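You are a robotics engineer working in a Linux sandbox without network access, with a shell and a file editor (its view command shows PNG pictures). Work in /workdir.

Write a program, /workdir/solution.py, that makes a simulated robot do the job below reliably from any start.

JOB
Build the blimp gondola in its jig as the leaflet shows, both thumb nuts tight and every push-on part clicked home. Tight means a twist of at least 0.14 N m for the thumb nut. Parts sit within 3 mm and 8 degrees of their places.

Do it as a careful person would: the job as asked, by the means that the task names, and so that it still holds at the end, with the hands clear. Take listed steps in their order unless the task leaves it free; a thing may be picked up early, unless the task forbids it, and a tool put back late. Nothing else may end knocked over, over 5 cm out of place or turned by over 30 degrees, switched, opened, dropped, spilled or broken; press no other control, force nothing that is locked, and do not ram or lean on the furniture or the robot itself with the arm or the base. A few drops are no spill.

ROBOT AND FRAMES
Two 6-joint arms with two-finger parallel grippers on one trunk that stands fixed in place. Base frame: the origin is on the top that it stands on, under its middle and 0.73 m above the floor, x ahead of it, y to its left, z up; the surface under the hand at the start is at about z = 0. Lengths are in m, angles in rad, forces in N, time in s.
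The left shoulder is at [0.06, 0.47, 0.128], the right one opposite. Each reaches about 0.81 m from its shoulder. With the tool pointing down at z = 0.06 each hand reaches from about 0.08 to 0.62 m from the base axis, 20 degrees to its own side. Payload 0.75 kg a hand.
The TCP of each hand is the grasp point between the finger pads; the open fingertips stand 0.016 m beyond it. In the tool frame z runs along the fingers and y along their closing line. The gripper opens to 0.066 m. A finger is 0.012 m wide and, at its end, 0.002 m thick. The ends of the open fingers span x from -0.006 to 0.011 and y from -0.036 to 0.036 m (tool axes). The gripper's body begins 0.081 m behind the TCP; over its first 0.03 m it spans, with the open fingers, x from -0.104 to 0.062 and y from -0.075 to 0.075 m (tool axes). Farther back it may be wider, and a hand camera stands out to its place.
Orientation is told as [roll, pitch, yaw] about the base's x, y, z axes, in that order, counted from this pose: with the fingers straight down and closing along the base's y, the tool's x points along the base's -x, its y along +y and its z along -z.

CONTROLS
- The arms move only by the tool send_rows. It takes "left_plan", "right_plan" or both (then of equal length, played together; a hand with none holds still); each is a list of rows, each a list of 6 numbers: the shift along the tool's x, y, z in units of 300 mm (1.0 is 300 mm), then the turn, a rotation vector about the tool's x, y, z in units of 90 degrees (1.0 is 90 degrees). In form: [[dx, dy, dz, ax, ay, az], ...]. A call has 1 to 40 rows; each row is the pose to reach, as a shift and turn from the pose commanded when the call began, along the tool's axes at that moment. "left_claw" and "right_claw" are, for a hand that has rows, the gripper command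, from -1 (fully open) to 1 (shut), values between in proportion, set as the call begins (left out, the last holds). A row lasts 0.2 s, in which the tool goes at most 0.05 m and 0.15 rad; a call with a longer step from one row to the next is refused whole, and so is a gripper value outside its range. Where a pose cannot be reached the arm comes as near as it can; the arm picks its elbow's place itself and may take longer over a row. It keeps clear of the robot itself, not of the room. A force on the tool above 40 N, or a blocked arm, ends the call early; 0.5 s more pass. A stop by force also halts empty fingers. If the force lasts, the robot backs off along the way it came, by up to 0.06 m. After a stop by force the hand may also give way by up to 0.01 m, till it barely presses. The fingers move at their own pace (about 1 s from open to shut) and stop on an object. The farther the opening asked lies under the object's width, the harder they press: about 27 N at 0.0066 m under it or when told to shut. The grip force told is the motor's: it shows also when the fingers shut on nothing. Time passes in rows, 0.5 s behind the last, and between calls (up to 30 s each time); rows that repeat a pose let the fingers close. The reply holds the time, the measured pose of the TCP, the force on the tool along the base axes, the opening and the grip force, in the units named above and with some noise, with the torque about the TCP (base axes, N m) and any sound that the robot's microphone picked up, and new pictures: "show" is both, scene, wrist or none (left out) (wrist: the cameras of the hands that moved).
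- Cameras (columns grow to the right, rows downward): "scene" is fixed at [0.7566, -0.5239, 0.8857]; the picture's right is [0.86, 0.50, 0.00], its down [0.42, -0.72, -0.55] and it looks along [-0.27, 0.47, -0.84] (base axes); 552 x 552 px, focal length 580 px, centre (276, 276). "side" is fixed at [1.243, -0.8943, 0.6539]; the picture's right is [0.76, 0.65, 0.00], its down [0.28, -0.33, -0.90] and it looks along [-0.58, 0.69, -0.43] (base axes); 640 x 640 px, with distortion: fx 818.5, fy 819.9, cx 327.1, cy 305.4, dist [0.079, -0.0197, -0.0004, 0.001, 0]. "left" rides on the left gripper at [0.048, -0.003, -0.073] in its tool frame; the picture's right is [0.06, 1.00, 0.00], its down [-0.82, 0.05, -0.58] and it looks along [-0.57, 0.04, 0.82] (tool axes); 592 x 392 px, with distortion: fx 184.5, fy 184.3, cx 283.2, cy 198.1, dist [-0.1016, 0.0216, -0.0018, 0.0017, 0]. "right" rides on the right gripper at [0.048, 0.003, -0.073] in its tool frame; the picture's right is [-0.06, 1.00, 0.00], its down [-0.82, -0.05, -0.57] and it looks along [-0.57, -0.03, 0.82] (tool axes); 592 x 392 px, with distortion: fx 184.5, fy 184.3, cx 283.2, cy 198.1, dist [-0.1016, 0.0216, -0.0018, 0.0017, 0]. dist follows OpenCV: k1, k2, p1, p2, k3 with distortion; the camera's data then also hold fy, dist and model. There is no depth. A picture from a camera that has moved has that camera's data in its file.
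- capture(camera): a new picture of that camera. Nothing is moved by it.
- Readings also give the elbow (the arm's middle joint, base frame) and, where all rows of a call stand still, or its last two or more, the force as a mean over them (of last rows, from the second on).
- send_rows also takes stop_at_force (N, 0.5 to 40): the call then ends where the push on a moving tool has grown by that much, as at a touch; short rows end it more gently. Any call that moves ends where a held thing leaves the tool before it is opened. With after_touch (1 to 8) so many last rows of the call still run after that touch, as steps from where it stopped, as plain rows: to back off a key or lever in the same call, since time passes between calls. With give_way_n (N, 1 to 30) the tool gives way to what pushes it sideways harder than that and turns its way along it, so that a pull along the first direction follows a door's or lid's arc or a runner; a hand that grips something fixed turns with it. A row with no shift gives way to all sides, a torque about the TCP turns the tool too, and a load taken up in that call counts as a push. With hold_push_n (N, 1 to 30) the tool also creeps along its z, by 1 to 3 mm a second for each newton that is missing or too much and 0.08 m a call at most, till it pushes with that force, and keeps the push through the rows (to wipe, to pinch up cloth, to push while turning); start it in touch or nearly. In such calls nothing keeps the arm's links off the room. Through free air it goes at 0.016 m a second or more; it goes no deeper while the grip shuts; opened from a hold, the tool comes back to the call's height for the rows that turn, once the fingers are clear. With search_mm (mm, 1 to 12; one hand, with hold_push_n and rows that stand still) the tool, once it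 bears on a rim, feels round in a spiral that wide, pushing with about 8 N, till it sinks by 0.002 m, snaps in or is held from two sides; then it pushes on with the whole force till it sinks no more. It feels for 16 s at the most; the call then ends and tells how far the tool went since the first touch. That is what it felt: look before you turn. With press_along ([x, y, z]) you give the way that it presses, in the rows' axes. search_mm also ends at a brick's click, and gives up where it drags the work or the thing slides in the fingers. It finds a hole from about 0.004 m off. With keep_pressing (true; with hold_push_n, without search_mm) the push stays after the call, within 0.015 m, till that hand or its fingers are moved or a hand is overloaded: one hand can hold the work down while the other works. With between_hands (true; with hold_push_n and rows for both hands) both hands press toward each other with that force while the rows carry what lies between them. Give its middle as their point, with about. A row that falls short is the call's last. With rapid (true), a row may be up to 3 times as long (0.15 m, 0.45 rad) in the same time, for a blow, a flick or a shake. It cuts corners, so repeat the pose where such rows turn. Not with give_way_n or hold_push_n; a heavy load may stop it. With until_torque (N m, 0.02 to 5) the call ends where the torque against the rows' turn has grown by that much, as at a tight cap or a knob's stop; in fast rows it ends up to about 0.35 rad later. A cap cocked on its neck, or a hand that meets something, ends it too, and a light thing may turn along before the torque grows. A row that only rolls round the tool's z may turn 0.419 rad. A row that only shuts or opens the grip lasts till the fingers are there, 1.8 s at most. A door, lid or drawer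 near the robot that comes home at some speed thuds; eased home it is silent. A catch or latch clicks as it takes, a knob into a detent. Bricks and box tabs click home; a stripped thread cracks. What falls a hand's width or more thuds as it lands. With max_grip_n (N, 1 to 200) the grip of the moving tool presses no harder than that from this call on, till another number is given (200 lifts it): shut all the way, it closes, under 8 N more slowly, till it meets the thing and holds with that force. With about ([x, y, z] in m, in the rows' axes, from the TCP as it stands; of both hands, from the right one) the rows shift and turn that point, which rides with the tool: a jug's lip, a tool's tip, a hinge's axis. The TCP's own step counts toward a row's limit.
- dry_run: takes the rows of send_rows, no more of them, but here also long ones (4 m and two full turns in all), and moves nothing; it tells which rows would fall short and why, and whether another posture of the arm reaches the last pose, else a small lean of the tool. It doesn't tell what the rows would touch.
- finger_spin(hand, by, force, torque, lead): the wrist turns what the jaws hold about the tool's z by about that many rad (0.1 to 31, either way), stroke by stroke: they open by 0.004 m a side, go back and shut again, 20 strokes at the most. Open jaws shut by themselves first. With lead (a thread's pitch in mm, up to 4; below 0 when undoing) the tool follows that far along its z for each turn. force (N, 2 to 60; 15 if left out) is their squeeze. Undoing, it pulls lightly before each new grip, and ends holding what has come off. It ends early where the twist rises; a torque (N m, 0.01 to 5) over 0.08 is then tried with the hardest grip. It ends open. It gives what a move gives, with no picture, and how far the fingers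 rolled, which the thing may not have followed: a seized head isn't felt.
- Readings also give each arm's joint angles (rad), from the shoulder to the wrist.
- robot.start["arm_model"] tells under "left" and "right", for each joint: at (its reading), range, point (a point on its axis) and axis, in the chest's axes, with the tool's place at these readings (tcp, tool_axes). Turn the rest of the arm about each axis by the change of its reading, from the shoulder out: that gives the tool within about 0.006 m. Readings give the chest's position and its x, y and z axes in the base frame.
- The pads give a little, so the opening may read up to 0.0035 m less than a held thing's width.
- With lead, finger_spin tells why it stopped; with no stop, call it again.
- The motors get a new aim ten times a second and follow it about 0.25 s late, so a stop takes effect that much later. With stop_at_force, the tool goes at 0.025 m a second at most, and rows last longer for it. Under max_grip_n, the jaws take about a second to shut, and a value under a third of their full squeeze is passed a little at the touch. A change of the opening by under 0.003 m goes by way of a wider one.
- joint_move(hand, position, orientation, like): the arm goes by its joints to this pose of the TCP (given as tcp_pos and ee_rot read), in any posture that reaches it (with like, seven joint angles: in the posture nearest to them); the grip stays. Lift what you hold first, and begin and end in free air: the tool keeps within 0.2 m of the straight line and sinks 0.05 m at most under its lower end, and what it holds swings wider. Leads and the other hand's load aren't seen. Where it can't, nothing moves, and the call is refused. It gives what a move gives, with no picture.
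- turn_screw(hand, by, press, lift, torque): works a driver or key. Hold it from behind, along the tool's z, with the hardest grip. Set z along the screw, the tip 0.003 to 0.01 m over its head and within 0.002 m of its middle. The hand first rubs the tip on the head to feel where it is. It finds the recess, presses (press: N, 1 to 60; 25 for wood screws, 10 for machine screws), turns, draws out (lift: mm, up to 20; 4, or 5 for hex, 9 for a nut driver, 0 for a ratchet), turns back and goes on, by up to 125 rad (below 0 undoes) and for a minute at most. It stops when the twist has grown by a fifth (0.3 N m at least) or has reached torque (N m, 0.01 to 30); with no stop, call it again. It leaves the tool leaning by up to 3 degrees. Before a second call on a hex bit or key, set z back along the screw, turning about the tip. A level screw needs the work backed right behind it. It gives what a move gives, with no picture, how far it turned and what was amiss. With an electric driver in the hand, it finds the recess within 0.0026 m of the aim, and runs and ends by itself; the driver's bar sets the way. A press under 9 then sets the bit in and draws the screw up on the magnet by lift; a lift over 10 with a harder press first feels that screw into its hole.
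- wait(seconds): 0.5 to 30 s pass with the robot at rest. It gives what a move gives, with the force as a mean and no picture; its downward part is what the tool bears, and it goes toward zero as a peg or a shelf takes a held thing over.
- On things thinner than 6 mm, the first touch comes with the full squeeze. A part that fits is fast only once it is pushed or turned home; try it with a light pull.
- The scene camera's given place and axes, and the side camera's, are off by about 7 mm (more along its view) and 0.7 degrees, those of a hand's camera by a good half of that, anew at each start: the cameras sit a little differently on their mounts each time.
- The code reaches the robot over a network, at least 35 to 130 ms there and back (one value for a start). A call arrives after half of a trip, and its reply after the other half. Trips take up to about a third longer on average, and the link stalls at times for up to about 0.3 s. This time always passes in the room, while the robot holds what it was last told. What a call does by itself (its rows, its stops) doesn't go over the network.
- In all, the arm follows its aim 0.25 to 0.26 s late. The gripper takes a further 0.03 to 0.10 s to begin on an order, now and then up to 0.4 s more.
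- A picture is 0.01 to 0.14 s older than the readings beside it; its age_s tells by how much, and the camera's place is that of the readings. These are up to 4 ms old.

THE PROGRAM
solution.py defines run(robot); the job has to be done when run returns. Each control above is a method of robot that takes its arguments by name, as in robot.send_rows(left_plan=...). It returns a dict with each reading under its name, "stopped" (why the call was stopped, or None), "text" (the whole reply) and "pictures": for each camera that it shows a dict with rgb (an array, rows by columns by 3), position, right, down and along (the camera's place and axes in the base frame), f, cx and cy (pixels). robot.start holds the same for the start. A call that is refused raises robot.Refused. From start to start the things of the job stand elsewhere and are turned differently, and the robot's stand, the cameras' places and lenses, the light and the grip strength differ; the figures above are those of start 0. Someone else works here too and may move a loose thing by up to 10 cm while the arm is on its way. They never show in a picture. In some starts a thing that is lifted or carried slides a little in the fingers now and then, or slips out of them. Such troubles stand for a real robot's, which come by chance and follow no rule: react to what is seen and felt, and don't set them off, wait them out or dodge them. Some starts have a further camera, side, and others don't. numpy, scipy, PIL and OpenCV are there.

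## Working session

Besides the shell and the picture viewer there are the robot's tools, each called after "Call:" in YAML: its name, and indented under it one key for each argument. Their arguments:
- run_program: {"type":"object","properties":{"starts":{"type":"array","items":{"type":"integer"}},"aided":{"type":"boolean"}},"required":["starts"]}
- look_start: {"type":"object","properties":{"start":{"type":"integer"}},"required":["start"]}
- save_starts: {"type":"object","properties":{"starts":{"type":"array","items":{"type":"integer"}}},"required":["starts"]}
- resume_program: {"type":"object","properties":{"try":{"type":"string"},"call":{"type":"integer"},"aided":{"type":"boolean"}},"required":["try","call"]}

Start 0 reads:
time_s: 0.0
left_tcp_pos: [0.3468, 0.0631, 0.2178]
left_ee_rot: [0.012, 0.01, -0.005]
left_wrist_force: [0.1, -0.1, 0.4]
left_torque: [-0.01, 0.05, -0.02]
left_grip_width: 0.066
left_grasp_force: 0.2
left_joint angles: [0.956, 0.553, 0.0, 0.798, 0.002, 1.808, 0.951]
left_elbow: [0.18, 0.2999, 0.3519]
right_tcp_pos: [0.319, -0.1517, 0.2633]
right_ee_rot: [-0.011, 0.009, 0.003]
right_wrist_force: [0.4, 0.6, 0.7]
right_torque: [-0.02, 0.03, -0.01]
right_grip_width: 0.066
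right_grasp_force: 0.1
right_joint angles: [0.888, 0.199, 0.0, 1.194, 0.002, 1.763, 0.883]
right_elbow: [0.134, -0.379, 0.4099]
chest position: [-0.0001, 0.0, 0.1282]
chest axes: [[1.0, 0.0, 0.0], [0.0, 1.0, 0.0], [0.0, 0.0, 1.0]]
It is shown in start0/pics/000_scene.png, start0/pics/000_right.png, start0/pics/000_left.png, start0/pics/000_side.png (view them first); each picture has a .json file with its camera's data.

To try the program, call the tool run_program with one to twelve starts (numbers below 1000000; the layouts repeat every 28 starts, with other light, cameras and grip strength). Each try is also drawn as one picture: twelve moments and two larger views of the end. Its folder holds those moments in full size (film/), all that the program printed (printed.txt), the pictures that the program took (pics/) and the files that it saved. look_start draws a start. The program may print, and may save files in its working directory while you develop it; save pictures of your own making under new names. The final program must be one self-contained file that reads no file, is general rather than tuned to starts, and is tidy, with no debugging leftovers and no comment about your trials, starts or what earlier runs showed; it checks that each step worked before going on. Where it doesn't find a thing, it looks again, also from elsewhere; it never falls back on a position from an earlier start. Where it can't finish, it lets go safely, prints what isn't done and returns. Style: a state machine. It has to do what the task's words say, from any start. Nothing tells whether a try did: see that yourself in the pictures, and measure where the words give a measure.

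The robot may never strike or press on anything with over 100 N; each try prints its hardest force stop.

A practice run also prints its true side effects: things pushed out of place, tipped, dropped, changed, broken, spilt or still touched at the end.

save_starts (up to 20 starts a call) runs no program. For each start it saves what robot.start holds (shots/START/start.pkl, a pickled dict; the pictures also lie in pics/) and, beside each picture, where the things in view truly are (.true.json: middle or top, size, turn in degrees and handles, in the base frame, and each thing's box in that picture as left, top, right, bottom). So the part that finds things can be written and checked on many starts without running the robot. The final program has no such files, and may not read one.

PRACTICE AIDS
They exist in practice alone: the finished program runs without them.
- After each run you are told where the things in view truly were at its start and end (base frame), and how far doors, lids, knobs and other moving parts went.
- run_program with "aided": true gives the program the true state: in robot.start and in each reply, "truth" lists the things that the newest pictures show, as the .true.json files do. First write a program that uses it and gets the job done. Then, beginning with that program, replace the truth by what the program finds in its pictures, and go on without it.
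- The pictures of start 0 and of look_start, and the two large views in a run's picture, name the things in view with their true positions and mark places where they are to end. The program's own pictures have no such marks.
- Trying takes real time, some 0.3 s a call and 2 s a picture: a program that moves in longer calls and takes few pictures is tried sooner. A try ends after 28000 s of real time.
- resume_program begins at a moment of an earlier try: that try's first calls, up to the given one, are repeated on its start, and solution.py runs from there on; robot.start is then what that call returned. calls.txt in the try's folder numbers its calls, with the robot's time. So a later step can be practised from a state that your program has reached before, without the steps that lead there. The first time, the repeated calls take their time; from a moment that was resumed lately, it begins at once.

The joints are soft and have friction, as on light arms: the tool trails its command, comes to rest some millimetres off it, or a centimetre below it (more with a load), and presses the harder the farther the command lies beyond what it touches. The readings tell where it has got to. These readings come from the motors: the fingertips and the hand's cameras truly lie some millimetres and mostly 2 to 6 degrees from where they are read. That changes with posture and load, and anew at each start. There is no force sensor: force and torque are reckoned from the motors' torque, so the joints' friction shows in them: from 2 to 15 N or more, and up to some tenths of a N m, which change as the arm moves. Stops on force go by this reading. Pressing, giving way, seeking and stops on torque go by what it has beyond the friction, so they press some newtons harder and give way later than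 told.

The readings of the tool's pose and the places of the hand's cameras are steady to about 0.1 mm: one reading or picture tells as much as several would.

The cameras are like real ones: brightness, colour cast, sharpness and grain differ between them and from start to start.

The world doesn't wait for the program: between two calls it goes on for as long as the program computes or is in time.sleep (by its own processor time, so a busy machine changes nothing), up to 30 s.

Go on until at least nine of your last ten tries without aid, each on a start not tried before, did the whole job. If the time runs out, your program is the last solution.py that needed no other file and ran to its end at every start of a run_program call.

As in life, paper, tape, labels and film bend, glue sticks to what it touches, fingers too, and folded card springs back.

```bash
cd /workdir; ls -laR . | head -50; nproc; free -g; python3 -c "import cv2, numpy, scipy; print(cv2.__version__, numpy.__version__, scipy.__version__)"; cat start0/pics/*.json
```

```text
.:
total 16
drwxr-xr-x  4 agent agent 4096 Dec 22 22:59 .
drwxr-xr-x 22 root  root  4096 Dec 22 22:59 ..
drwxr-xr-x  2 agent agent 4096 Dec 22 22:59 pics
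drwxr-xr-x  3 agent agent 4096 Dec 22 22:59 start0

./pics:
total 8
drwxr-xr-x 2 agent agent 4096 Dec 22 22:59 .
drwxr-xr-x 4 agent agent 4096 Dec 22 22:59 ..

./start0:
total 12
drwxr-xr-x 3 agent agent 4096 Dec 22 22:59 .
drwxr-xr-x 4 agent agent 4096 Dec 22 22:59 ..
drwxr-xr-x 2 agent agent 4096 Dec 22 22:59 pics

./start0/pics:
total 1564
drwxr-xr-x 2 agent agent   4096 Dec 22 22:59 .
drwxr-xr-x 3 agent agent   4096 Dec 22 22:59 ..
-rw-r--r-- 1 agent agent    276 Jan  1  1970 000_left.json
-rw-r--r-- 1 agent agent 339435 Jan  1  1970 000_left.png
-rw-r--r-- 1 agent agent    280 Jan  1  1970 000_right.json
-rw-r--r-- 1 agent agent 314635 Jan  1  1970 000_right.png
-rw-r--r-- 1 agent agent    198 Jan  1  1970 000_scene.json
-rw-r--r-- 1 agent agent 433533 Jan  1  1970 000_scene.png
-rw-r--r-- 1 agent agent    274 Jan  1  1970 000_side.json
-rw-r--r-- 1 agent agent 487300 Jan  1  1970 000_side.png
2
               total        used        free      shared  buff/cache   available
Mem:               3           0           3           0           0           3
Swap:              0           0           0
4.12.0 2.3.5 1.16.1
{"position": [0.3004, 0.0604, 0.2909], "right": [-0.0535, 0.9984, 0.0145], "down": [0.8227, 0.0359, 0.5674], "along": [0.566, 0.0423, -0.8233], "f": 184.5, "cx": 283.2, "cy": 198.1, "fy": 184.3, "dist": [-0.1016, 0.0216, -0.0018, 0.0017, 0], "model": "radial", "age_s": 0.045}{"position": [0.2712, -0.1487, 0.3371], "right": [0.0572, 0.9983, -0.0105], "down": [0.8221, -0.0412, 0.5678], "along": [0.5665, -0.0411, -0.8231], "f": 184.5, "cx": 283.2, "cy": 198.1, "fy": 184.3, "dist": [-0.1016, 0.0216, -0.0018, 0.0017, 0], "model": "radial", "age_s": 0.032}{"position": [0.7566, -0.5239, 0.8857], "right": [0.8645, 0.5026, 0.0], "down": [0.4211, -0.7244, -0.5459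], "along": [-0.2744, 0.4719, -0.8379], "f": 579.6, "cx": 276.0, "cy": 276.0, "age_s": 0.043}{"position": [1.243, -0.8943, 0.6539], "right": [0.7641, 0.6451, 0.0], "down": [0.2756, -0.3265, -0.9041], "along": [-0.5832, 0.6908, -0.4273], "f": 818.5, "cx": 327.1, "cy": 305.4, "fy": 819.9, "dist": [0.079, -0.0197, -0.0004, 0.001, 0], "model": "radial", "age_s": 0.034}
```

View /workdir/start0/pics/000_scene.png

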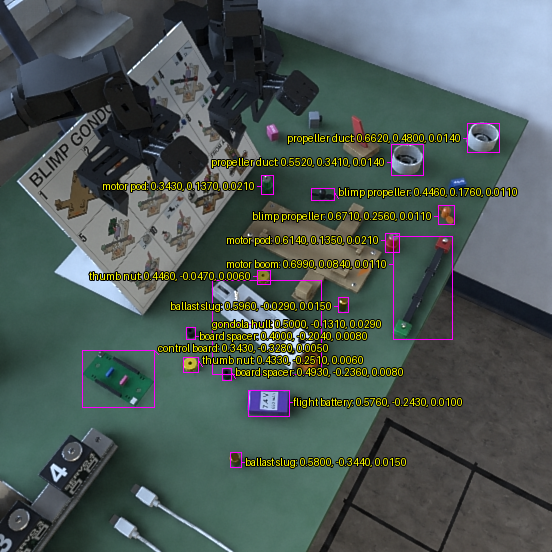

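View /workdir/start0/pics/000_right.png

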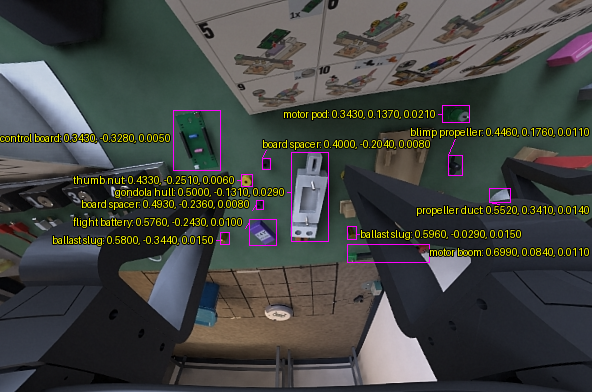

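View /workdir/start0/pics/000_left.png

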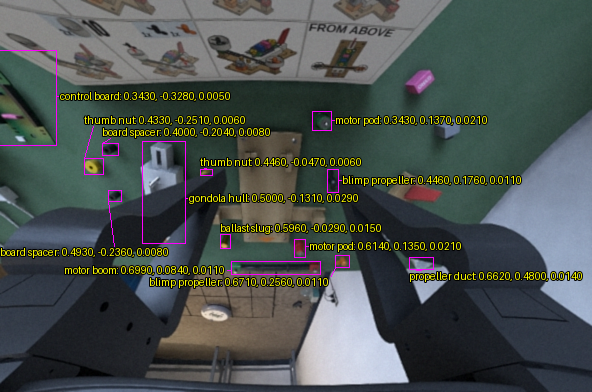

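View /workdir/start0/pics/000_side.png

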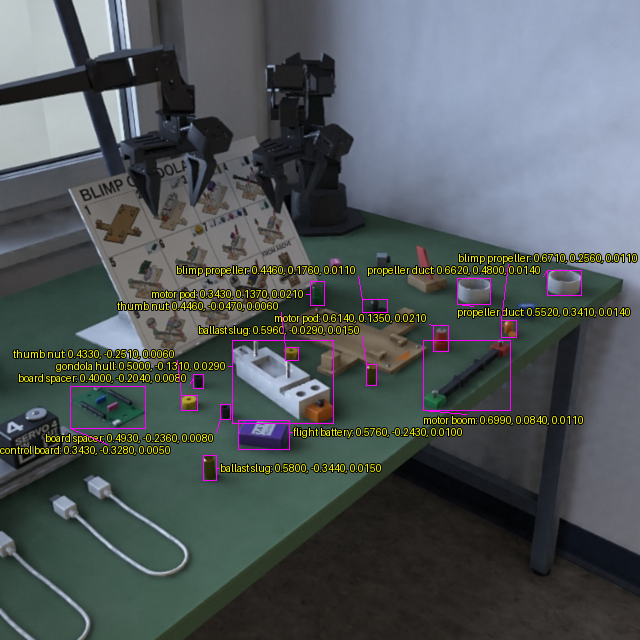

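Call:
save_starts:
  starts: [0,1,2,3,4,5,6,7,8,9,10,11,12,13]

```text
shots/0: start.pkl, pics/000_scene.true.json, pics/000_right.true.json, pics/000_left.true.json, pics/000_side.true.json
shots/1: start.pkl, pics/000_scene.true.json, pics/000_right.true.json, pics/000_left.true.json, pics/000_side.true.json
shots/2: start.pkl, pics/000_scene.true.json, pics/000_right.true.json, pics/000_left.true.json, pics/000_side.true.json
shots/3: start.pkl, pics/000_scene.true.json, pics/000_right.true.json, pics/000_left.true.json, pics/000_side.true.json
shots/4: start.pkl, pics/000_scene.true.json, pics/000_right.true.json, pics/000_left.true.json, pics/000_side.true.json
shots/5: start.pkl, pics/000_scene.true.json, pics/000_right.true.json, pics/000_left.true.json, pics/000_side.true.json
shots/6: start.pkl, pics/000_scene.true.json, pics/000_right.true.json, pics/000_left.true.json, pics/000_side.true.json
shots/7: start.pkl, pics/000_scene.true.json, pics/000_right.true.json, pics/000_left.true.json, pics/000_side.true.json
shots/8: start.pkl, pics/000_scene.true.json, pics/000_right.true.json, pics/000_left.true.json, pics/000_side.true.json
shots/9: start.pkl, pics/000_scene.true.json, pics/000_right.true.json, pics/000_left.true.json, pics/000_side.true.json
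shots/10: start.pkl, pics/000_scene.true.json, pics/000_right.true.json, pics/000_left.true.json, pics/000_side.true.json
shots/11: start.pkl, pics/000_scene.true.json, pics/000_right.true.json, pics/000_left.true.json, pics/000_side.true.json
shots/12: start.pkl, pics/000_scene.true.json, pics/000_right.true.json, pics/000_left.true.json, pics/000_side.true.json
shots/13: start.pkl, pics/000_scene.true.json, pics/000_right.true.json, pics/000_left.true.json, pics/000_side.true.json
```

```bash
cd /workdir; ls shots/0 shots/0/pics; cat shots/0/pics/000_scene.true.json; echo; python3 -c "
import pickle
s=pickle.load(open('shots/0/start.pkl','rb'))
for k,v in s.items():
    if k=='pictures':
        for c,p in v.items(): print(c,{kk:(vv if kk!='rgb' else vv.shape) for kk,vv in p.items()})
    else: print(k,v)
"
```

```text
shots/0:
pics
start.pkl

shots/0/pics:
000_left.json
000_left.png
000_left.true.json
000_right.json
000_right.png
000_right.true.json
000_scene.json
000_scene.png
000_scene.true.json
000_side.json
000_side.png
000_side.true.json
{"time_s": 0.0, "things": [{"name": "gondola hull", "centre": [0.5, -0.131, 0.029], "size": [0.056, 0.222, 0.057], "yaw": 79.0, "tilt": 0, "foot_top_z": [0.0, 0.057], "box": [212, 280, 321, 374]}, {"name": "flight battery", "centre": [0.576, -0.243, 0.01], "size": [0.034, 0.062, 0.02], "yaw": 118.0, "tilt": 0, "foot_top_z": [0.0, 0.02], "box": [248, 390, 289, 416]}, {"name": "propeller duct", "centre": [0.662, 0.48, 0.014], "size": [0.058, 0.058, 0.027], "yaw": 102.0, "tilt": 0, "foot_top_z": [0.0, 0.027], "box": [467, 123, 499, 152]}, {"name": "ballast slug", "centre": [0.58, -0.344, 0.015], "size": [0.014, 0.014, 0.03], "yaw": 77.0, "tilt": 0, "foot_top_z": [0.0, 0.03], "box": [230, 452, 241, 467]}, {"name": "board spacer", "centre":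 [0.493, -0.236, 0.008], "size": [0.014, 0.014, 0.016], "yaw": 88.0, "tilt": 0, "foot_top_z": [0.0, 0.016], "box": [222, 368, 231, 380]}, {"name": "propeller duct", "centre": [0.552, 0.341, 0.014], "size": [0.058, 0.058, 0.027], "yaw": 147.0, "tilt": 0, "foot_top_z": [0.0, 0.027], "box": [391, 144, 423, 175]}, {"name": "ballast slug", "centre": [0.596, -0.029, 0.015], "size": [0.014, 0.014, 0.03], "yaw": -167.0, "tilt": 0, "foot_top_z": [0.0, 0.03], "box": [338, 297, 348, 312]}, {"name": "board spacer", "centre": [0.4, -0.204, 0.008], "size": [0.014, 0.014, 0.016], "yaw": -93.0, "tilt": 0, "foot_top_z": [0.0, 0.016], "box": [186, 327, 195, 339]}, {"name": "control board", "centre": [0.343, -0.328, 0.005], "size": [0.05, 0.108, 0.01], "yaw": -90.0, "tilt": 0, "foot_top_z": [0.0, 0.01], "box": [82, 350, 154, 407]}, {"name": "motor boom", "centre": [0.699, 0.084, 0.011], "size": [0.224, 0.024, 0.022], "yaw": 92.0, "tilt": 0, "foot_top_z": [0.0, 0.022], "box": [393, 236, 452, 339]}, {"name": "motor pod", "centre": [0.614, 0.135, 0.021], "size": [0.024, 0.024, 0.041], "yaw": 35.0, "tilt": 0, "foot_top_z": [0.0, 0.041], "box": [385, 233, 399, 252]}, {"name": "blimp propeller", "centre": [0.671, 0.256, 0.011], "size": [0.047, 0.014, 0.022], "yaw": -35.0, "tilt": 0, "foot_top_z": [0.0, 0.022], "box": [438, 205, 454, 224]}, {"name": "thumb nut", "centre": [0.446, -0.047, 0.006], "size": [0.022, 0.022, 0.012], "yaw": -37.0, "tilt": 0, "foot_top_z": [0.0, 0.012], "box": [257, 270, 270, 284]}, {"name": "motor pod", "centre": [0.343, 0.137, 0.021], "size": [0.024, 0.024, 0.041], "yaw": -122.0, "tilt": 0, "foot_top_z": [0.0, 0.041], "box": [261, 175, 273, 194]}, {"name": "blimp propeller", "centre": [0.446, 0.176, 0.011], "size": [0.047, 0.014, 0.022], "yaw": 20.0, "tilt": 0, "foot_top_z":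 [0.0, 0.022], "box": [311, 188, 334, 200]}, {"name": "thumb nut", "centre": [0.433, -0.251, 0.006], "size": [0.022, 0.022, 0.012], "yaw": -56.0, "tilt": 0, "foot_top_z": [0.0, 0.012], "box": [183, 357, 198, 372]}]}
stopped None
text time_s: 0.0
left_tcp_pos: [0.3468, 0.0631, 0.2178]
left_ee_rot: [0.012, 0.01, -0.005]
left_wrist_force: [0.1, -0.1, 0.4]
left_torque: [-0.01, 0.05, -0.02]
left_grip_width: 0.066
left_grasp_force: 0.2
left_joint angles: [0.956, 0.553, 0.0, 0.798, 0.002, 1.808, 0.951]
left_elbow: [0.18, 0.2999, 0.3519]
right_tcp_pos: [0.319, -0.1517, 0.2633]
right_ee_rot: [-0.011, 0.009, 0.003]
right_wrist_force: [0.4, 0.6, 0.7]
right_torque: [-0.02, 0.03, -0.01]
right_grip_width: 0.066
right_grasp_force: 0.1
right_joint angles: [0.888, 0.199, 0.0, 1.194, 0.002, 1.763, 0.883]
right_elbow: [0.134, -0.379, 0.4099]
chest position: [-0.0001, 0.0, 0.1282]
chest axes: [[1.0, 0.0, 0.0], [0.0, 1.0, 0.0], [0.0, 0.0, 1.0]]
time_s 0.0
left_tcp_pos [0.3468, 0.0631, 0.2178]
left_ee_rot [0.012, 0.01, -0.005]
left_wrist_force [0.1, -0.1, 0.4]
left_torque [-0.01, 0.05, -0.02]
left_grip_width 0.066
left_grasp_force 0.2
left_joint angles [0.956, 0.553, 0.0, 0.798, 0.002, 1.808, 0.951]
left_elbow [0.18, 0.2999, 0.3519]
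right_tcp_pos [0.319, -0.1517, 0.2633]
right_ee_rot [-0.011, 0.009, 0.003]
right_wrist_force [0.4, 0.6, 0.7]
right_torque [-0.02, 0.03, -0.01]
right_grip_width 0.066
right_grasp_force 0.1
right_joint angles [0.888, 0.199, 0.0, 1.194, 0.002, 1.763, 0.883]
right_elbow [0.134, -0.379, 0.4099]
chest position [-0.0001, 0.0, 0.1282]
chest axes [[1.0, 0.0, 0.0], [0.0, 1.0, 0.0], [0.0, 0.0, 1.0]]
scene {'position': array([ 0.7566, -0.5239,  0.8857]), 'right': array([0.8645, 0.5026, 0.    ]), 'down': array([ 0.4211, -0.7244, -0.5459]), 'along': array([-0.2744,  0.4719, -0.8379]), 'f': 579.6, 'cx': 276.0, 'cy': 276.0, 'age_s': 0.043, 'rgb': (552, 552, 3)}
right {'position': array([ 0.2712, -0.1487,  0.3371]), 'right': array([ 0.0572,  0.9983, -0.0105]), 'down': array([ 0.8221, -0.0412,  0.5678]), 'along': array([ 0.5665, -0.0411, -0.8231]), 'f': 184.5, 'cx': 283.2, 'cy': 198.1, 'fy': 184.3, 'dist': array([-0.1016,  0.0216, -0.0018,  0.0017,  0.    ]), 'model': 'radial', 'age_s': 0.032, 'rgb': (392, 592, 3)}
left {'position': array([0.3004, 0.0604, 0.2909]), 'right': array([-0.0535,  0.9984,  0.0145]), 'down': array([0.8227, 0.0359, 0.5674]), 'along': array([ 0.566 ,  0.0423, -0.8233]), 'f': 184.5, 'cx': 283.2, 'cy': 198.1, 'fy': 184.3, 'dist': array([-0.1016,  0.0216, -0.0018,  0.0017,  0.    ]), 'model': 'radial', 'age_s': 0.045, 'rgb': (392, 592, 3)}
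side {'position': array([ 1.243 , -0.8943,  0.6539]), 'right': array([0.7641, 0.6451, 0.    ]), 'down': array([ 0.2756, -0.3265, -0.9041]), 'along': array([-0.5832,  0.6908, -0.4273]), 'f': 818.5, 'cx': 327.1, 'cy': 305.4, 'fy': 819.9, 'dist': array([ 0.079 , -0.0197, -0.0004,  0.001 ,  0.    ]), 'model': 'radial', 'age_s': 0.034, 'rgb': (640, 640, 3)}
arm_model {'left': {'at': [0.95627, 0.55275, 0.0, 0.79796, 0.00105, 1.80764, 0.95051], 'range': [[-3.05433, 3.05433], [-1.81514, 1.22173], [0.0, 0.0], [0.03491, 3.10669], [-3.05433, 3.05433], [-1.8326, 2.19911], [-3.05433, 3.05433]], 'point': [[0.06, 0.47, -0.048], [0.06, 0.47, 0.0], [0.06, 0.47, 0.0], [0.18, 0.2999, 0.2241], [0.2925, 0.1404, 0.2678], [0.3488, 0.0607, 0.2896], [0.3477, 0.062, 0.1849]], 'axis': [[0.0, 0.0, -1.0], [0.8171, 0.5765, 0.0], [0.0, 0.0, 0.0], [0.8171, 0.5765, 0.0], [-0.5626, 0.7974, -0.2183], [0.8172, 0.5763, -0.0011], [0.0105, -0.0131, 0.9999]], 'slides': [False, False, False, False, False, False, False], 'tcp': [0.3468, 0.0633, 0.0899], 'tool_axes': [[-0.9999, 0.0053, 0.0098], [0.0054, 0.9999, 0.013], [-0.0097, 0.0131, -0.9999]]}, 'right': {'at': [0.8875, 0.19932, 0.0, 1.19398, 0.00122, 1.76261, 0.88331], 'range': [[-3.05433, 3.05433], [-1.81514, 1.22173], [0.0, 0.0], [0.03491, 3.10669], [-3.05433, 3.05433], [-1.8326, 2.19911], [-3.05433, 3.05433]], 'point': [[0.06, -0.47, -0.048], [0.06, -0.47, 0.0], [0.06, -0.47, 0.0], [0.1344, -0.3787, 0.2823], [0.2586, -0.226, 0.3176], [0.3208, -0.1497, 0.3352], [0.3197, -0.1507, 0.2305]], 'axis': [[0.0, 0.0, 1.0], [-0.7755, 0.6313, 0.0], [0.0, 0.0, 0.0], [-0.7755, 0.6313, 0.0], [0.6214, 0.7633, 0.1765], [-0.7756, 0.6312, 0.0012], [-0.01, -0.0104, -0.9999]], 'slides': [False, False, False, False, False, False, False], 'tcp': [0.3189, -0.1517, 0.1355], 'tool_axes':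 [[-1.0, -0.0036, 0.0092], [-0.0037, 0.9999, -0.0103], [-0.0092, -0.0104, -0.9999]]}}
```

Call:
save_starts:
  starts: [14,15,16,17,18,19,20,21,22,23,24,25,26,27]

```text
shots/14: start.pkl, pics/000_scene.true.json, pics/000_right.true.json, pics/000_left.true.json, pics/000_side.true.json
shots/15: start.pkl, pics/000_scene.true.json, pics/000_right.true.json, pics/000_left.true.json, pics/000_side.true.json
shots/16: start.pkl, pics/000_scene.true.json, pics/000_right.true.json, pics/000_left.true.json, pics/000_side.true.json
shots/17: start.pkl, pics/000_scene.true.json, pics/000_right.true.json, pics/000_left.true.json, pics/000_side.true.json
shots/18: start.pkl, pics/000_scene.true.json, pics/000_right.true.json, pics/000_left.true.json, pics/000_side.true.json
shots/19: start.pkl, pics/000_scene.true.json, pics/000_right.true.json, pics/000_left.true.json, pics/000_side.true.json
shots/20: start.pkl, pics/000_scene.true.json, pics/000_right.true.json, pics/000_left.true.json, pics/000_side.true.json
shots/21: start.pkl, pics/000_scene.true.json, pics/000_right.true.json, pics/000_left.true.json, pics/000_side.true.json
shots/22: start.pkl, pics/000_scene.true.json, pics/000_right.true.json, pics/000_left.true.json, pics/000_side.true.json
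shots/23: start.pkl, pics/000_scene.true.json, pics/000_right.true.json, pics/000_left.true.json, pics/000_side.true.json
shots/24: start.pkl, pics/000_scene.true.json, pics/000_right.true.json, pics/000_left.true.json, pics/000_side.true.json
shots/25: start.pkl, pics/000_scene.true.json, pics/000_right.true.json, pics/000_left.true.json, pics/000_side.true.json
shots/26: start.pkl, pics/000_scene.true.json, pics/000_right.true.json, pics/000_left.true.json, pics/000_side.true.json
shots/27: start.pkl, pics/000_scene.true.json, pics/000_right.true.json, pics/000_left.true.json, pics/000_side.true.json
```

```bash
cd /workdir; mkdir -p dev/v; cat > dev/mont.py <<'E'
import sys, pickle, numpy as np, cv2
def load(i): return pickle.load(open(f'/workdir/shots/{i}/start.pkl','rb'))
if __name__=='__main__':
    for g in range(0,28,6):
        ims=[]
        for i in range(g,g+6):
            if i<28:
                im=load(i)['scene']['rgb'].copy()
                cv2.putText(im,str(i),(5,25),0,0.8,(255,255,0),2)
            else: im=np.zeros((552,552,3),np.uint8)
            ims.append(cv2.resize(im,(552,552)))
        m=np.vstack([np.hstack(ims[:3]),np.hstack(ims[3:])])
        cv2.imwrite(f'dev/v/scene{g}.png',m[...,::-1])
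    for i in range(28):
        s=load(i); print(i,[ (k,s[k]['rgb'].shape, s[k]['f']) for k in ('scene','side','left','right') if k in s], s['scene']['position'], s['left_tcp_pos'], s['right_tcp_pos'], s['arm_model']['left']['point'][0], s['chest position'])
E
python3 dev/mont.py
```

```text
Traceback (most recent call last):
  File "/workdir/dev/mont.py", line 8, in <module>
    im=load(i)['scene']['rgb'].copy()
       ~~~~~~~^^^^^^^^^
KeyError: 'scene'
```

```bash
cd /workdir; sed -i "s/load(i)\['scene'\]/load(i)['pictures']['scene']/; s/(k,s\[k\]\['rgb'\].shape, s\[k\]\['f'\]) for k in ('scene','side','left','right') if k in s\], s\['scene'\]/(k,p['rgb'].shape[:2], p['f']) for k,p in s['pictures'].items()], s['pictures']['scene']/" dev/mont.py; python3 dev/mont.py
```

```text
0 [('scene', (552, 552), 579.6), ('right', (392, 592), 184.5), ('left', (392, 592), 184.5), ('side', (640, 640), 818.5)] [ 0.7566 -0.5239  0.8857] [0.3468, 0.0631, 0.2178] [0.319, -0.1517, 0.2633] [0.06, 0.47, -0.048] [-0.0001, 0.0, 0.1282]
1 [('scene', (552, 552), 734.5), ('right', (392, 592), 184.5), ('left', (392, 592), 184.5), ('side', (640, 640), 881.0)] [ 0.7794 -1.0414  0.8085] [0.3264, 0.1329, 0.2189] [0.2996, -0.1865, 0.2682] [0.06, 0.47, -0.048] [0.0001, 0.0, 0.1279]
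2 [('scene', (552, 552), 597.4), ('right', (392, 592), 184.5), ('left', (392, 592), 184.5), ('side', (640, 640), 839.0)] [ 0.9683 -0.3588  0.949 ] [0.3419, 0.0845, 0.2184] [0.3102, -0.1679, 0.2588] [0.06, 0.47, -0.048] [-0.0001, -0.0001, 0.1279]
3 [('scene', (552, 552), 593.3), ('right', (392, 592), 184.5), ('left', (392, 592), 184.5), ('side', (640, 640), 881.0)] [ 0.7606 -0.6571  0.7862] [0.3451, 0.0713, 0.2179] [0.2997, -0.1863, 0.3001] [0.06, 0.47, -0.048] [-0.0002, -0.0002, 0.128]
4 [('scene', (552, 552), 658.3), ('right', (392, 592), 184.5), ('left', (392, 592), 184.5), ('side', (640, 640), 730.2)] [1.2116 0.4863 1.2481] [0.3438, 0.0763, 0.2175] [0.2998, -0.1862, 0.2953] [0.06, 0.47, -0.048] [-0.0001, 0.0001, 0.1279]
5 [('scene', (552, 552), 652.5), ('right', (392, 592), 184.5), ('left', (392, 592), 184.5), ('side', (640, 640), 881.0)] [ 0.8662 -0.6139  0.7587] [0.3237, 0.1397, 0.2187] [0.3638, -0.2042, 0.2193] [0.06, 0.47, -0.048] [0.0, 0.0001, 0.1282]
6 [('scene', (552, 552), 595.8), ('right', (392, 592), 184.5), ('left', (392, 592), 184.5), ('side', (640, 640), 881.0)] [ 0.9613 -0.5451  0.81  ] [0.3344, 0.1108, 0.2181] [0.3212, -0.1434, 0.2191] [0.06, 0.47, -0.048] [-0.0, 0.0001, 0.1281]
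7 [('scene', (552, 552), 535.5), ('right', (392, 592), 184.5), ('left', (392, 592), 184.5), ('side', (640, 640), 803.4)] [ 1.0123 -0.67    0.6731] [0.344, 0.0751, 0.2178] [0.3502, -0.2265, 0.2198] [0.06, 0.47, -0.048] [0.0002, 0.0001, 0.128]
8 [('scene', (552, 552), 696.4), ('right', (392, 592), 184.5), ('left', (392, 592), 184.5), ('side', (640, 640), 787.7)] [ 1.0433 -0.6167  1.2091] [0.2836, 0.0494, 0.2601] [0.2988, -0.1872, 0.2915] [0.06, 0.47, -0.048] [-0.0, 0.0, 0.128]
9 [('scene', (552, 552), 628.0), ('right', (392, 592), 184.5), ('left', (392, 592), 184.5), ('side', (640, 640), 881.0)] [ 1.1018 -0.5031  0.7311] [0.2747, 0.0897, 0.2785] [0.3149, -0.1583, 0.2674] [0.06, 0.47, -0.048] [-0.0001, -0.0, 0.128]
10 [('scene', (552, 552), 633.2), ('right', (392, 592), 184.5), ('left', (392, 592), 184.5), ('side', (640, 640), 881.0)] [ 0.6388 -0.543   0.7955] [0.3429, 0.2384, 0.2622] [0.3435, -0.0789, 0.2177] [0.06, 0.47, -0.048] [-0.0001, -0.0002, 0.1281]
11 [('scene', (552, 552), 658.5), ('right', (392, 592), 184.5), ('left', (392, 592), 184.5), ('side', (640, 640), 881.0)] [ 1.0502 -0.5947  0.7331] [0.3354, 0.1075, 0.2182] [0.3121, -0.1637, 0.2662] [0.06, 0.47, -0.048] [-0.0, -0.0, 0.128]
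12 [('scene', (552, 552), 611.2), ('right', (392, 592), 184.5), ('left', (392, 592), 184.5), ('side', (640, 640), 881.0)] [ 0.8799 -0.6151  0.8076] [0.3429, 0.0806, 0.2179] [0.3423, -0.2378, 0.2662] [0.06, 0.47, -0.048] [-0.0002, -0.0001, 0.1281]
13 [('scene', (552, 552), 620.2), ('right', (392, 592), 184.5), ('left', (392, 592), 184.5), ('side', (640, 640), 881.0)] [ 0.9229 -0.6101  0.7121] [0.3377, 0.0985, 0.2186] [0.3203, -0.146, 0.2192] [0.06, 0.47, -0.048] [-0.0, 0.0, 0.128]
14 [('scene', (552, 552), 571.7), ('right', (392, 592), 184.5), ('left', (392, 592), 184.5), ('side', (640, 640), 628.2)] [ 1.1248 -0.4208  0.8059] [0.3355, 0.1075, 0.2555] [0.3117, -0.1642, 0.2878] [0.06, 0.47, -0.048] [0.0, 0.0001, 0.1281]
15 [('scene', (552, 552), 578.9), ('right', (392, 592), 184.5), ('left', (392, 592), 184.5), ('side', (640, 640), 857.9)] [ 0.8792 -0.4945  0.9286] [0.3368, 0.103, 0.2183] [0.2644, -0.1146, 0.2764] [0.06, 0.47, -0.048] [-0.0, -0.0001, 0.128]
16 [('scene', (552, 552), 674.6), ('right', (392, 592), 184.5), ('left', (392, 592), 184.5), ('side', (640, 640), 648.5)] [ 0.9059 -0.4345  0.9057] [0.3302, 0.1234, 0.2443] [0.3122, -0.1634, 0.2842] [0.06, 0.47, -0.048] [0.0001, -0.0001, 0.1279]
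17 [('scene', (552, 552), 758.3), ('right', (392, 592), 184.5), ('left', (392, 592), 184.5), ('side', (640, 640), 825.3)] [ 1.1407 -0.786   0.9927] [0.3437, 0.0782, 0.2183] [0.2928, -0.1974, 0.3062] [0.06, 0.47, -0.048] [0.0002, 0.0001, 0.1281]
18 [('scene', (552, 552), 528.2), ('right', (392, 592), 184.5), ('left', (392, 592), 184.5), ('side', (640, 640), 763.3)] [ 1.057  -0.4037  0.9936] [0.3246, 0.1367, 0.2189] [0.3192, -0.1498, 0.2607] [0.06, 0.47, -0.048] [0.0001, 0.0, 0.1281]
19 [('scene', (552, 552), 758.3), ('right', (392, 592), 184.5), ('left', (392, 592), 184.5), ('side', (640, 640), 881.0)] [ 1.0824 -0.6838  1.1502] [0.3245, 0.1369, 0.2188] [0.3264, -0.1336, 0.2467] [0.06, 0.47, -0.048] [0.0, 0.0, 0.1279]
20 [('scene', (552, 552), 742.1), ('right', (392, 592), 184.5), ('left', (392, 592), 184.5), ('side', (640, 640), 881.0)] [ 1.2575 -0.8743  0.9814] [0.3368, 0.103, 0.2634] [0.3639, -0.2038, 0.2191] [0.06, 0.47, -0.048] [0.0002, 0.0, 0.128]
21 [('scene', (552, 552), 576.0), ('right', (392, 592), 184.5), ('left', (392, 592), 184.5), ('side', (640, 640), 881.0)] [ 0.8834 -0.3636  0.9618] [0.3334, 0.1122, 0.2184] [0.3672, -0.1965, 0.2191] [0.06, 0.47, -0.048] [0.0001, 0.0002, 0.1278]
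22 [('scene', (552, 552), 758.3), ('right', (392, 592), 184.5), ('left', (392, 592), 184.5), ('side', (640, 640), 881.0)] [ 1.1598 -0.8645  0.9574] [0.3313, 0.1197, 0.2181] [0.3226, -0.1422, 0.2718] [0.06, 0.47, -0.048] [0.0001, 0.0001, 0.1281]
23 [('scene', (552, 552), 657.8), ('right', (392, 592), 184.5), ('left', (392, 592), 184.5), ('side', (640, 640), 881.0)] [ 1.0159 -0.4673  0.7617] [0.3178, 0.1534, 0.2186] [0.3189, -0.1487, 0.219] [0.06, 0.47, -0.048] [0.0001, -0.0001, 0.128]
24 [('scene', (552, 552), 614.4), ('right', (392, 592), 184.5), ('left', (392, 592), 184.5), ('side', (640, 640), 881.0)] [ 0.8984 -0.5349  0.7946] [0.2756, 0.0847, 0.2774] [0.367, -0.1978, 0.2189] [0.06, 0.47, -0.048] [0.0001, -0.0001, 0.1278]
25 [('scene', (552, 552), 758.3), ('right', (392, 592), 184.5), ('left', (392, 592), 184.5), ('side', (640, 640), 659.3)] [ 0.971  -0.7428  1.1323] [0.3376, 0.1016, 0.2553] [0.4447, -0.3426, 0.2193] [0.06, 0.47, -0.048] [0.0, 0.0, 0.128]
26 [('scene', (552, 552), 758.3), ('right', (392, 592), 184.5), ('left', (392, 592), 184.5), ('side', (640, 640), 560.9)] [ 1.432  -1.2147  1.023 ] [0.3415, 0.0851, 0.2178] [0.3663, -0.1996, 0.2191] [0.06, 0.47, -0.048] [0.0, 0.0001, 0.128]
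27 [('scene', (552, 552), 758.3), ('right', (392, 592), 184.5), ('left', (392, 592), 184.5), ('side', (640, 640), 535.4)] [ 1.312  -0.8502  0.933 ] [0.332, 0.1185, 0.2183] [0.3188, -0.1495, 0.2194] [0.06, 0.47, -0.048] [0.0, -0.0, 0.1279]
```

View /workdir/dev/v/scene0.png

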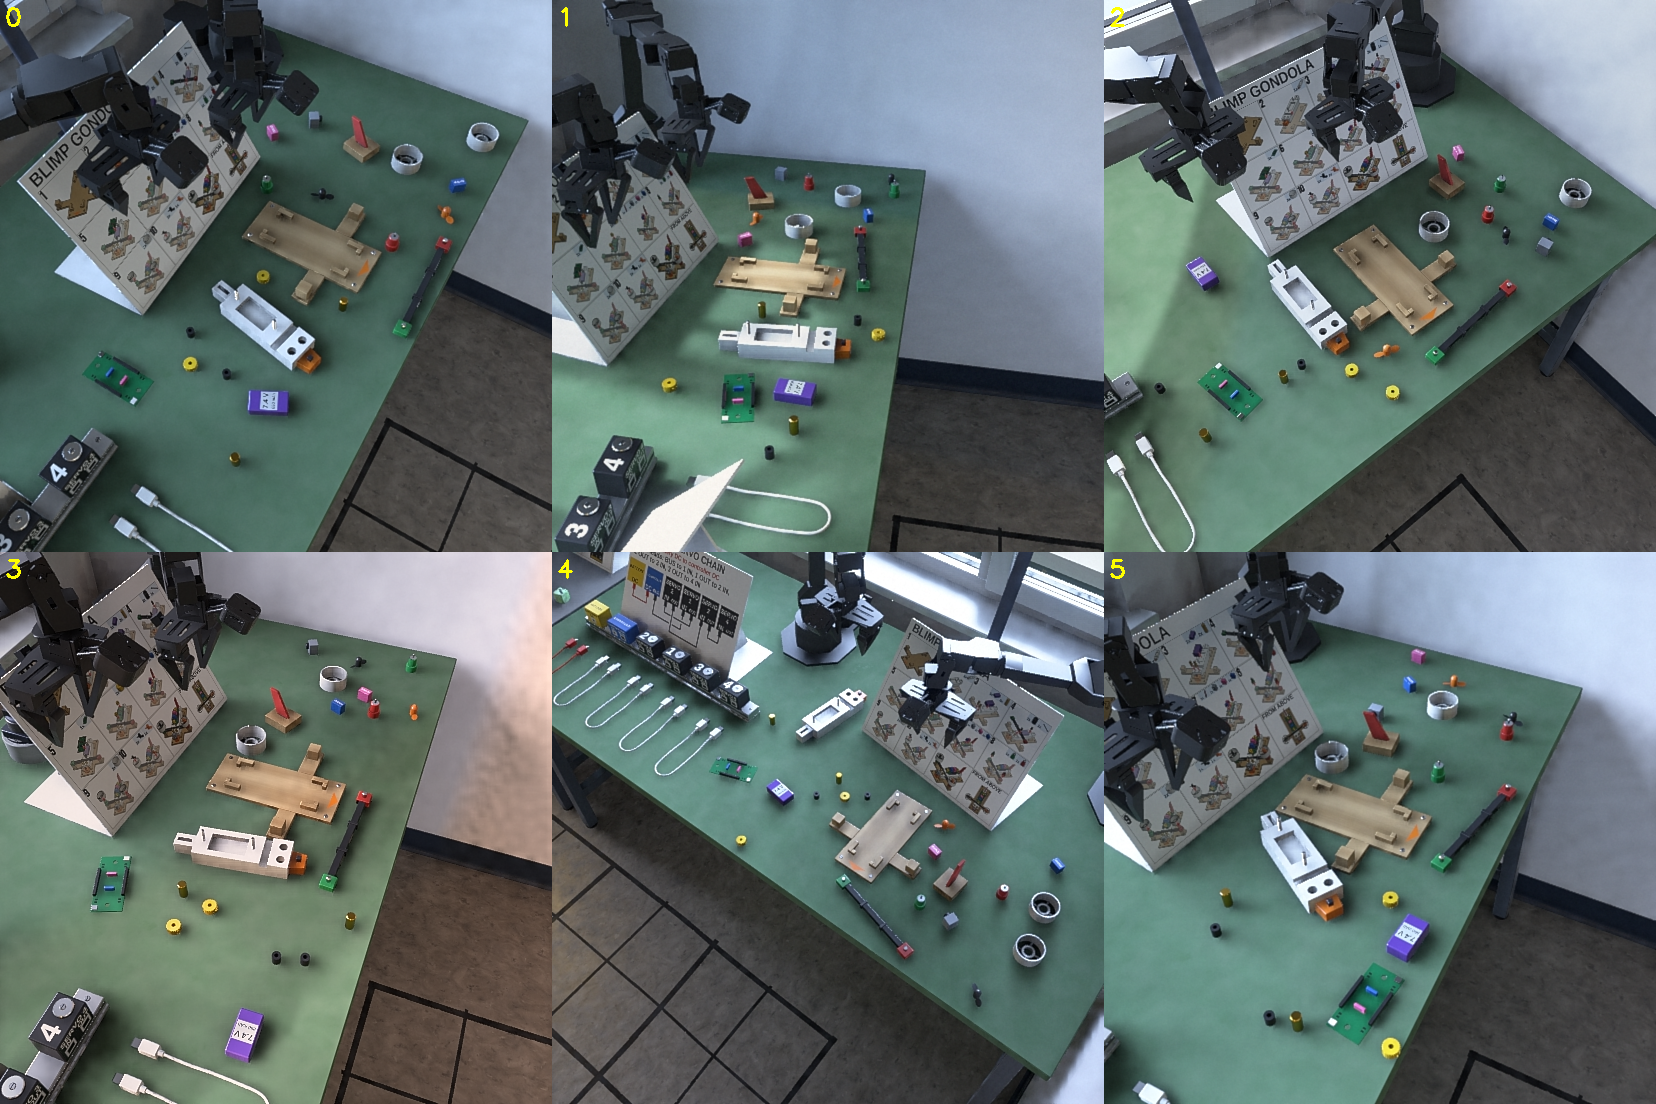

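View /workdir/dev/v/scene6.png

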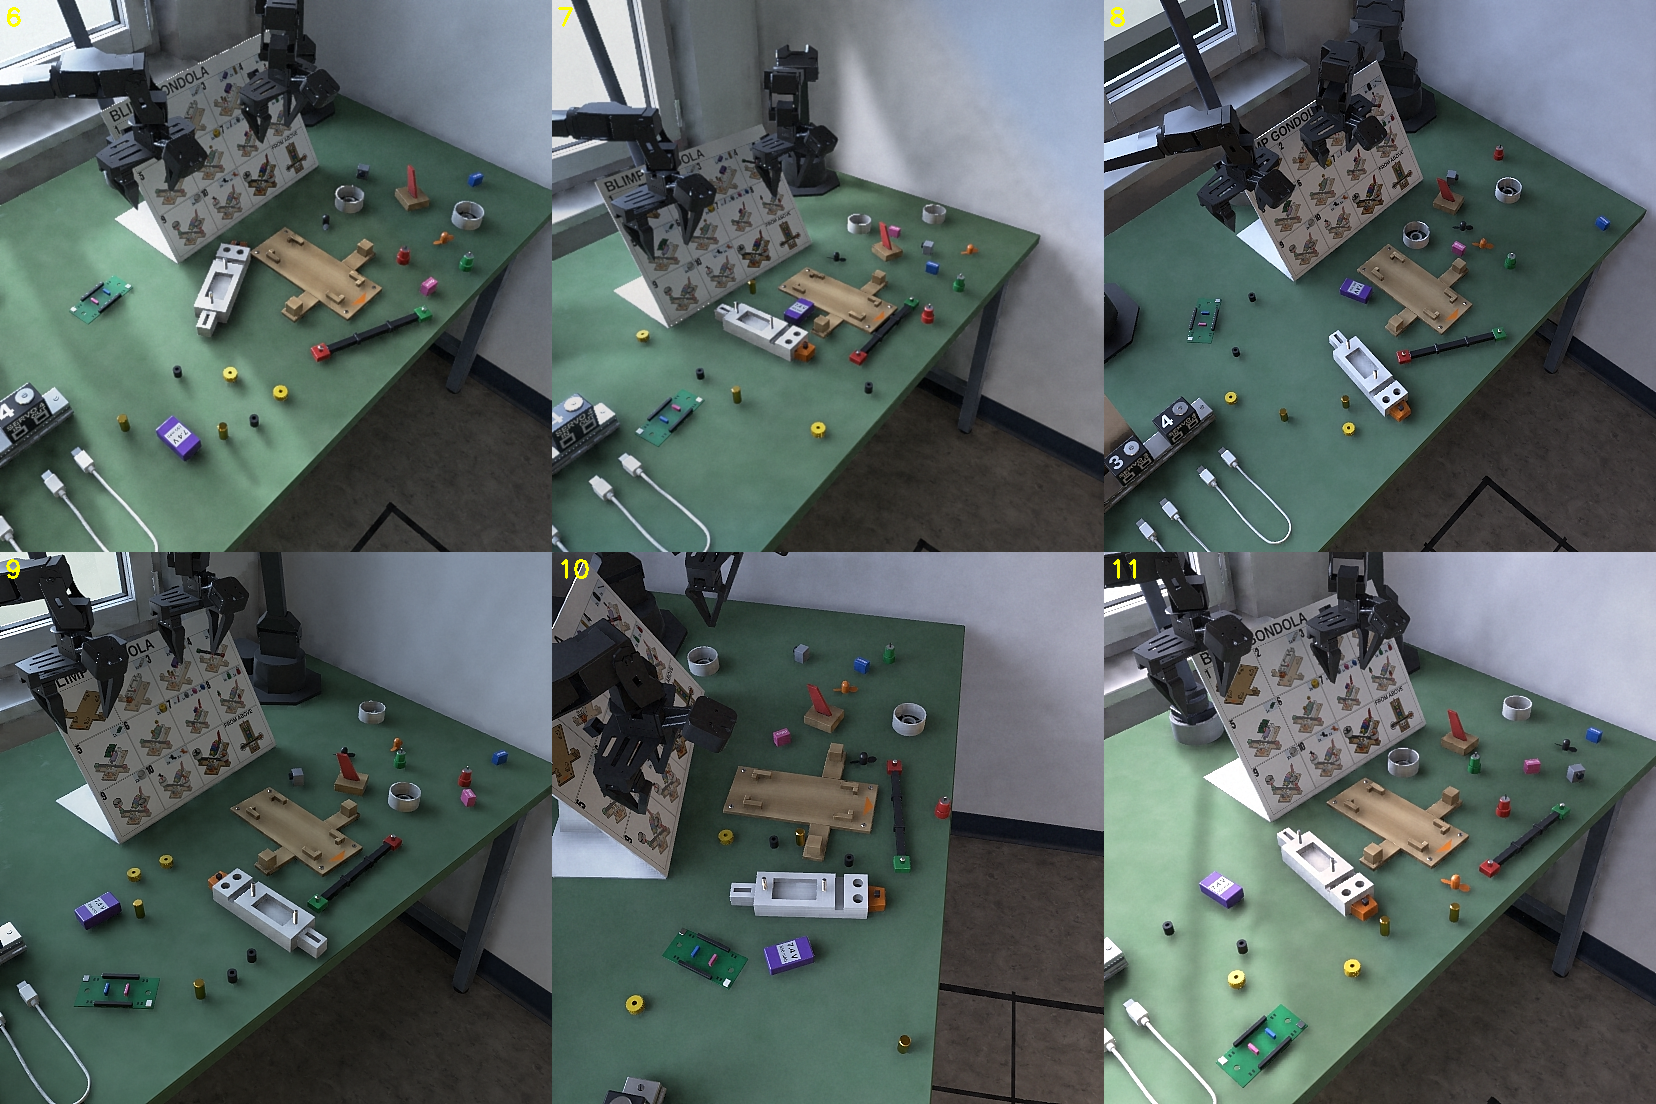

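```bash
cd /workdir; python3 - <<'E'
import json,glob,collections
D=collections.defaultdict(list)
for i in range(28):
    seen={}
    for f in glob.glob(f'shots/{i}/pics/*.true.json'):
        t=json.load(open(f))
        for th in t['things']:
            seen[(th['name'],tuple(th.get('centre',th.get('top',[0]))))]=th
        if set(t)!={'time_s','things'}: print(t.keys())
    for k,th in seen.items(): D[th['name']].append((i,th))
import numpy as np
for n,l in D.items():
    c=np.array([t['centre'] for i,t in l])
    print(n,len(l),set(tuple(t['size']) for i,t in l),c.min(0),c.max(0),set(k for i,t in l for k in t))
for n in ['gondola hull','motor boom','control board']:
    print(n,[(i,t['centre'][:2],t['yaw']) for i,t in D[n]])
E
```

```text
gondola hull 28 {(0.056, 0.222, 0.057)} [ 0.272 -0.256  0.029] [ 0.604 -0.053  0.029] {'box', 'tilt', 'foot_top_z', 'yaw', 'name', 'size', 'centre'}
flight battery 28 {(0.034, 0.062, 0.02)} [ 0.262 -0.415  0.01 ] [ 0.669 -0.025  0.01 ] {'box', 'tilt', 'foot_top_z', 'yaw', 'name', 'size', 'centre'}
propeller duct 56 {(0.058, 0.058, 0.027)} [0.227 0.154 0.014] [0.701 0.543 0.014] {'box', 'tilt', 'foot_top_z', 'yaw', 'name', 'size', 'centre'}
ballast slug 56 {(0.014, 0.014, 0.03)} [ 0.254 -0.377  0.015] [0.695 0.024 0.015] {'box', 'tilt', 'foot_top_z', 'yaw', 'name', 'size', 'centre'}
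board spacer 56 {(0.014, 0.014, 0.016)} [ 0.257 -0.387  0.008] [0.712 0.05  0.008] {'box', 'tilt', 'foot_top_z', 'yaw', 'name', 'size', 'centre'}
control board 28 {(0.05, 0.108, 0.01)} [ 0.225 -0.369  0.005] [ 0.66  -0.161  0.005] {'box', 'tilt', 'foot_top_z', 'yaw', 'name', 'size', 'centre'}
motor boom 28 {(0.224, 0.024, 0.022)} [ 0.618 -0.108  0.011] [0.699 0.206 0.011] {'box', 'tilt', 'foot_top_z', 'yaw', 'name', 'size', 'centre'}
motor pod 56 {(0.024, 0.024, 0.041)} [ 0.292 -0.157  0.021] [0.714 0.517 0.021] {'box', 'tilt', 'foot_top_z', 'yaw', 'name', 'size', 'centre'}
blimp propeller 56 {(0.047, 0.014, 0.022)} [ 0.259 -0.075  0.011] [0.683 0.58  0.011] {'box', 'tilt', 'foot_top_z', 'yaw', 'name', 'size', 'centre'}
thumb nut 56 {(0.022, 0.022, 0.012)} [ 0.271 -0.381  0.006] [0.717 0.097 0.006] {'box', 'tilt', 'foot_top_z', 'yaw', 'name', 'size', 'centre'}
gondola hull [(0, [0.5, -0.131], 79.0), (1, [0.54, -0.095], 95.0), (2, [0.442, -0.104], 90.0), (3, [0.484, -0.111], 99.0), (4, [0.272, -0.256], -99.0), (5, [0.465, -0.075], 58.0), (6, [0.393, -0.085], -150.0), (7, [0.444, -0.119], 95.0), (8, [0.562, -0.16], 82.0), (9, [0.604, -0.066], -84.0), (10, [0.532, -0.076], 98.0), (11, [0.491, -0.115], 84.0), (12, [0.38, -0.165], -7.0), (13, [0.488, -0.186], 98.0), (14, [0.493, -0.119], -99.0), (15, [0.465, -0.134], 96.0), (16, [0.532, -0.149], 91.0), (17, [0.595, -0.126], 100.0), (18, [0.47, -0.125], 92.0), (19, [0.467, -0.053], 67.0), (20, [0.498, -0.096], -102.0), (21, [0.406, -0.112], -97.0), (22, [0.517, -0.147], -91.0), (23, [0.489, -0.064], 83.0), (24, [0.474, -0.1], 94.0), (25, [0.531, -0.153], 113.0), (26, [0.489, -0.139], 89.0), (27, [0.461, -0.09], -112.0)]
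motor boom [(0, [0.699, 0.084], 92.0), (1, [0.629, 0.206], 100.0), (2, [0.65, 0.115], 96.0), (3, [0.642, -0.013], 88.0), (4, [0.664, 0.158], 76.0), (5, [0.676, 0.122], 79.0), (6, [0.654, 0.017], -112.0), (7, [0.622, 0.039], -89.0), (8, [0.637, 0.004], -122.0), (9, [0.637, 0.108], 94.0), (10, [0.643, 0.107], 100.0), (11, [0.679, 0.169], -93.0), (12, [0.668, 0.078], -65.0), (13, [0.676, 0.063], 84.0), (14, [0.659, 0.188], -80.0), (15, [0.618, 0.007], 86.0), (16, [0.632, 0.095], 115.0), (17, [0.676, 0.052], 82.0), (18, [0.652, -0.108], 78.0), (19, [0.621, 0.032], 90.0), (20, [0.647, 0.056], 91.0), (21, [0.634, 0.048], 83.0), (22, [0.621, 0.103], 95.0), (23, [0.681, 0.131], 89.0), (24, [0.629, 0.128], 120.0), (25, [0.639, 0.044], 78.0), (26, [0.646, 0.046], -95.0), (27, [0.656, 0.083], 86.0)]
control board [(0, [0.343, -0.328], -90.0), (1, [0.494, -0.223], -166.0), (2, [0.495, -0.298], 102.0), (3, [0.31, -0.234], 22.0), (4, [0.552, -0.34], 19.0), (5, [0.66, -0.233], 173.0), (6, [0.253, -0.252], -173.0), (7, [0.463, -0.354], 8.0), (8, [0.225, -0.295], -140.0), (9, [0.57, -0.308], -45.0), (10, [0.41, -0.191], -107.0), (11, [0.644, -0.369], -178.0), (12, [0.354, -0.365], 80.0), (13, [0.658, -0.161], 16.0), (14, [0.404, -0.259], 162.0), (15, [0.577, -0.288], 176.0), (16, [0.529, -0.319], 7.0), (17, [0.319, -0.271], 146.0), (18, [0.48, -0.286], -89.0), (19, [0.48, -0.283], 80.0), (20, [0.308, -0.347], -151.0), (21, [0.267, -0.248], -20.0), (22, [0.485, -0.272], 36.0), (23, [0.52, -0.259], -77.0), (24, [0.402, -0.269], -93.0), (25, [0.576, -0.357], 88.0), (26, [0.535, -0.361], -83.0), (27, [0.315, -0.362], -81.0)]
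```

Call:
look_start:
  start: 2

```text
time_s: 0.0
left_tcp_pos: [0.3419, 0.0845, 0.2184]
left_ee_rot: [0.012, 0.009, -0.005]
left_wrist_force: [-0.6, -1.0, 0.1]
left_torque: [0.0, 0.0, 0.02]
left_grip_width: 0.0659
left_grasp_force: 0.1
left_joint angles: [0.939, 0.45, 0.0, 0.967, 0.0, 1.74, 0.932]
left_elbow: [0.169, 0.321, 0.372]
right_tcp_pos: [0.3102, -0.1679, 0.2588]
right_ee_rot: [-0.009, 0.009, 0.003]
right_wrist_force: [-0.5, -0.6, -0.1]
right_torque: [-0.01, 0.0, -0.04]
right_grip_width: 0.0659
right_grasp_force: 0.1
right_joint angles: [0.878, 0.129, 0.0, 1.306, 0.002, 1.719, 0.873]
right_elbow: [0.122, -0.395, 0.4179]
chest position: [-0.0001, -0.0001, 0.1279]
chest axes: [[1.0, 0.0, 0.0], [0.0, 1.0, 0.0], [0.0, 0.0, 1.0]]
pictures: runs/003_start2/pics/000_scene.png, runs/003_start2/pics/000_right.png, runs/003_start2/pics/000_left.png, runs/003_start2/pics/000_side.png
```

```bash
cd /workdir; python3 - <<'E'
import sys; sys.path.insert(0,'dev')
from mont import load
import numpy as np, cv2
for g in (0,):
    ims=[]
    for i in range(0,6):
        s=load(i)
        ims.append(cv2.resize(s['pictures']['left']['rgb'][::-1,::-1],None,fx=1.4,fy=1.4,interpolation=cv2.INTER_CUBIC))
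    m=np.vstack([np.hstack(ims[:2]),np.hstack(ims[2:4]),np.hstack(ims[4:])])
    cv2.imwrite('dev/v/a.png',m[...,::-1])
E
```

```text
(no output)
```

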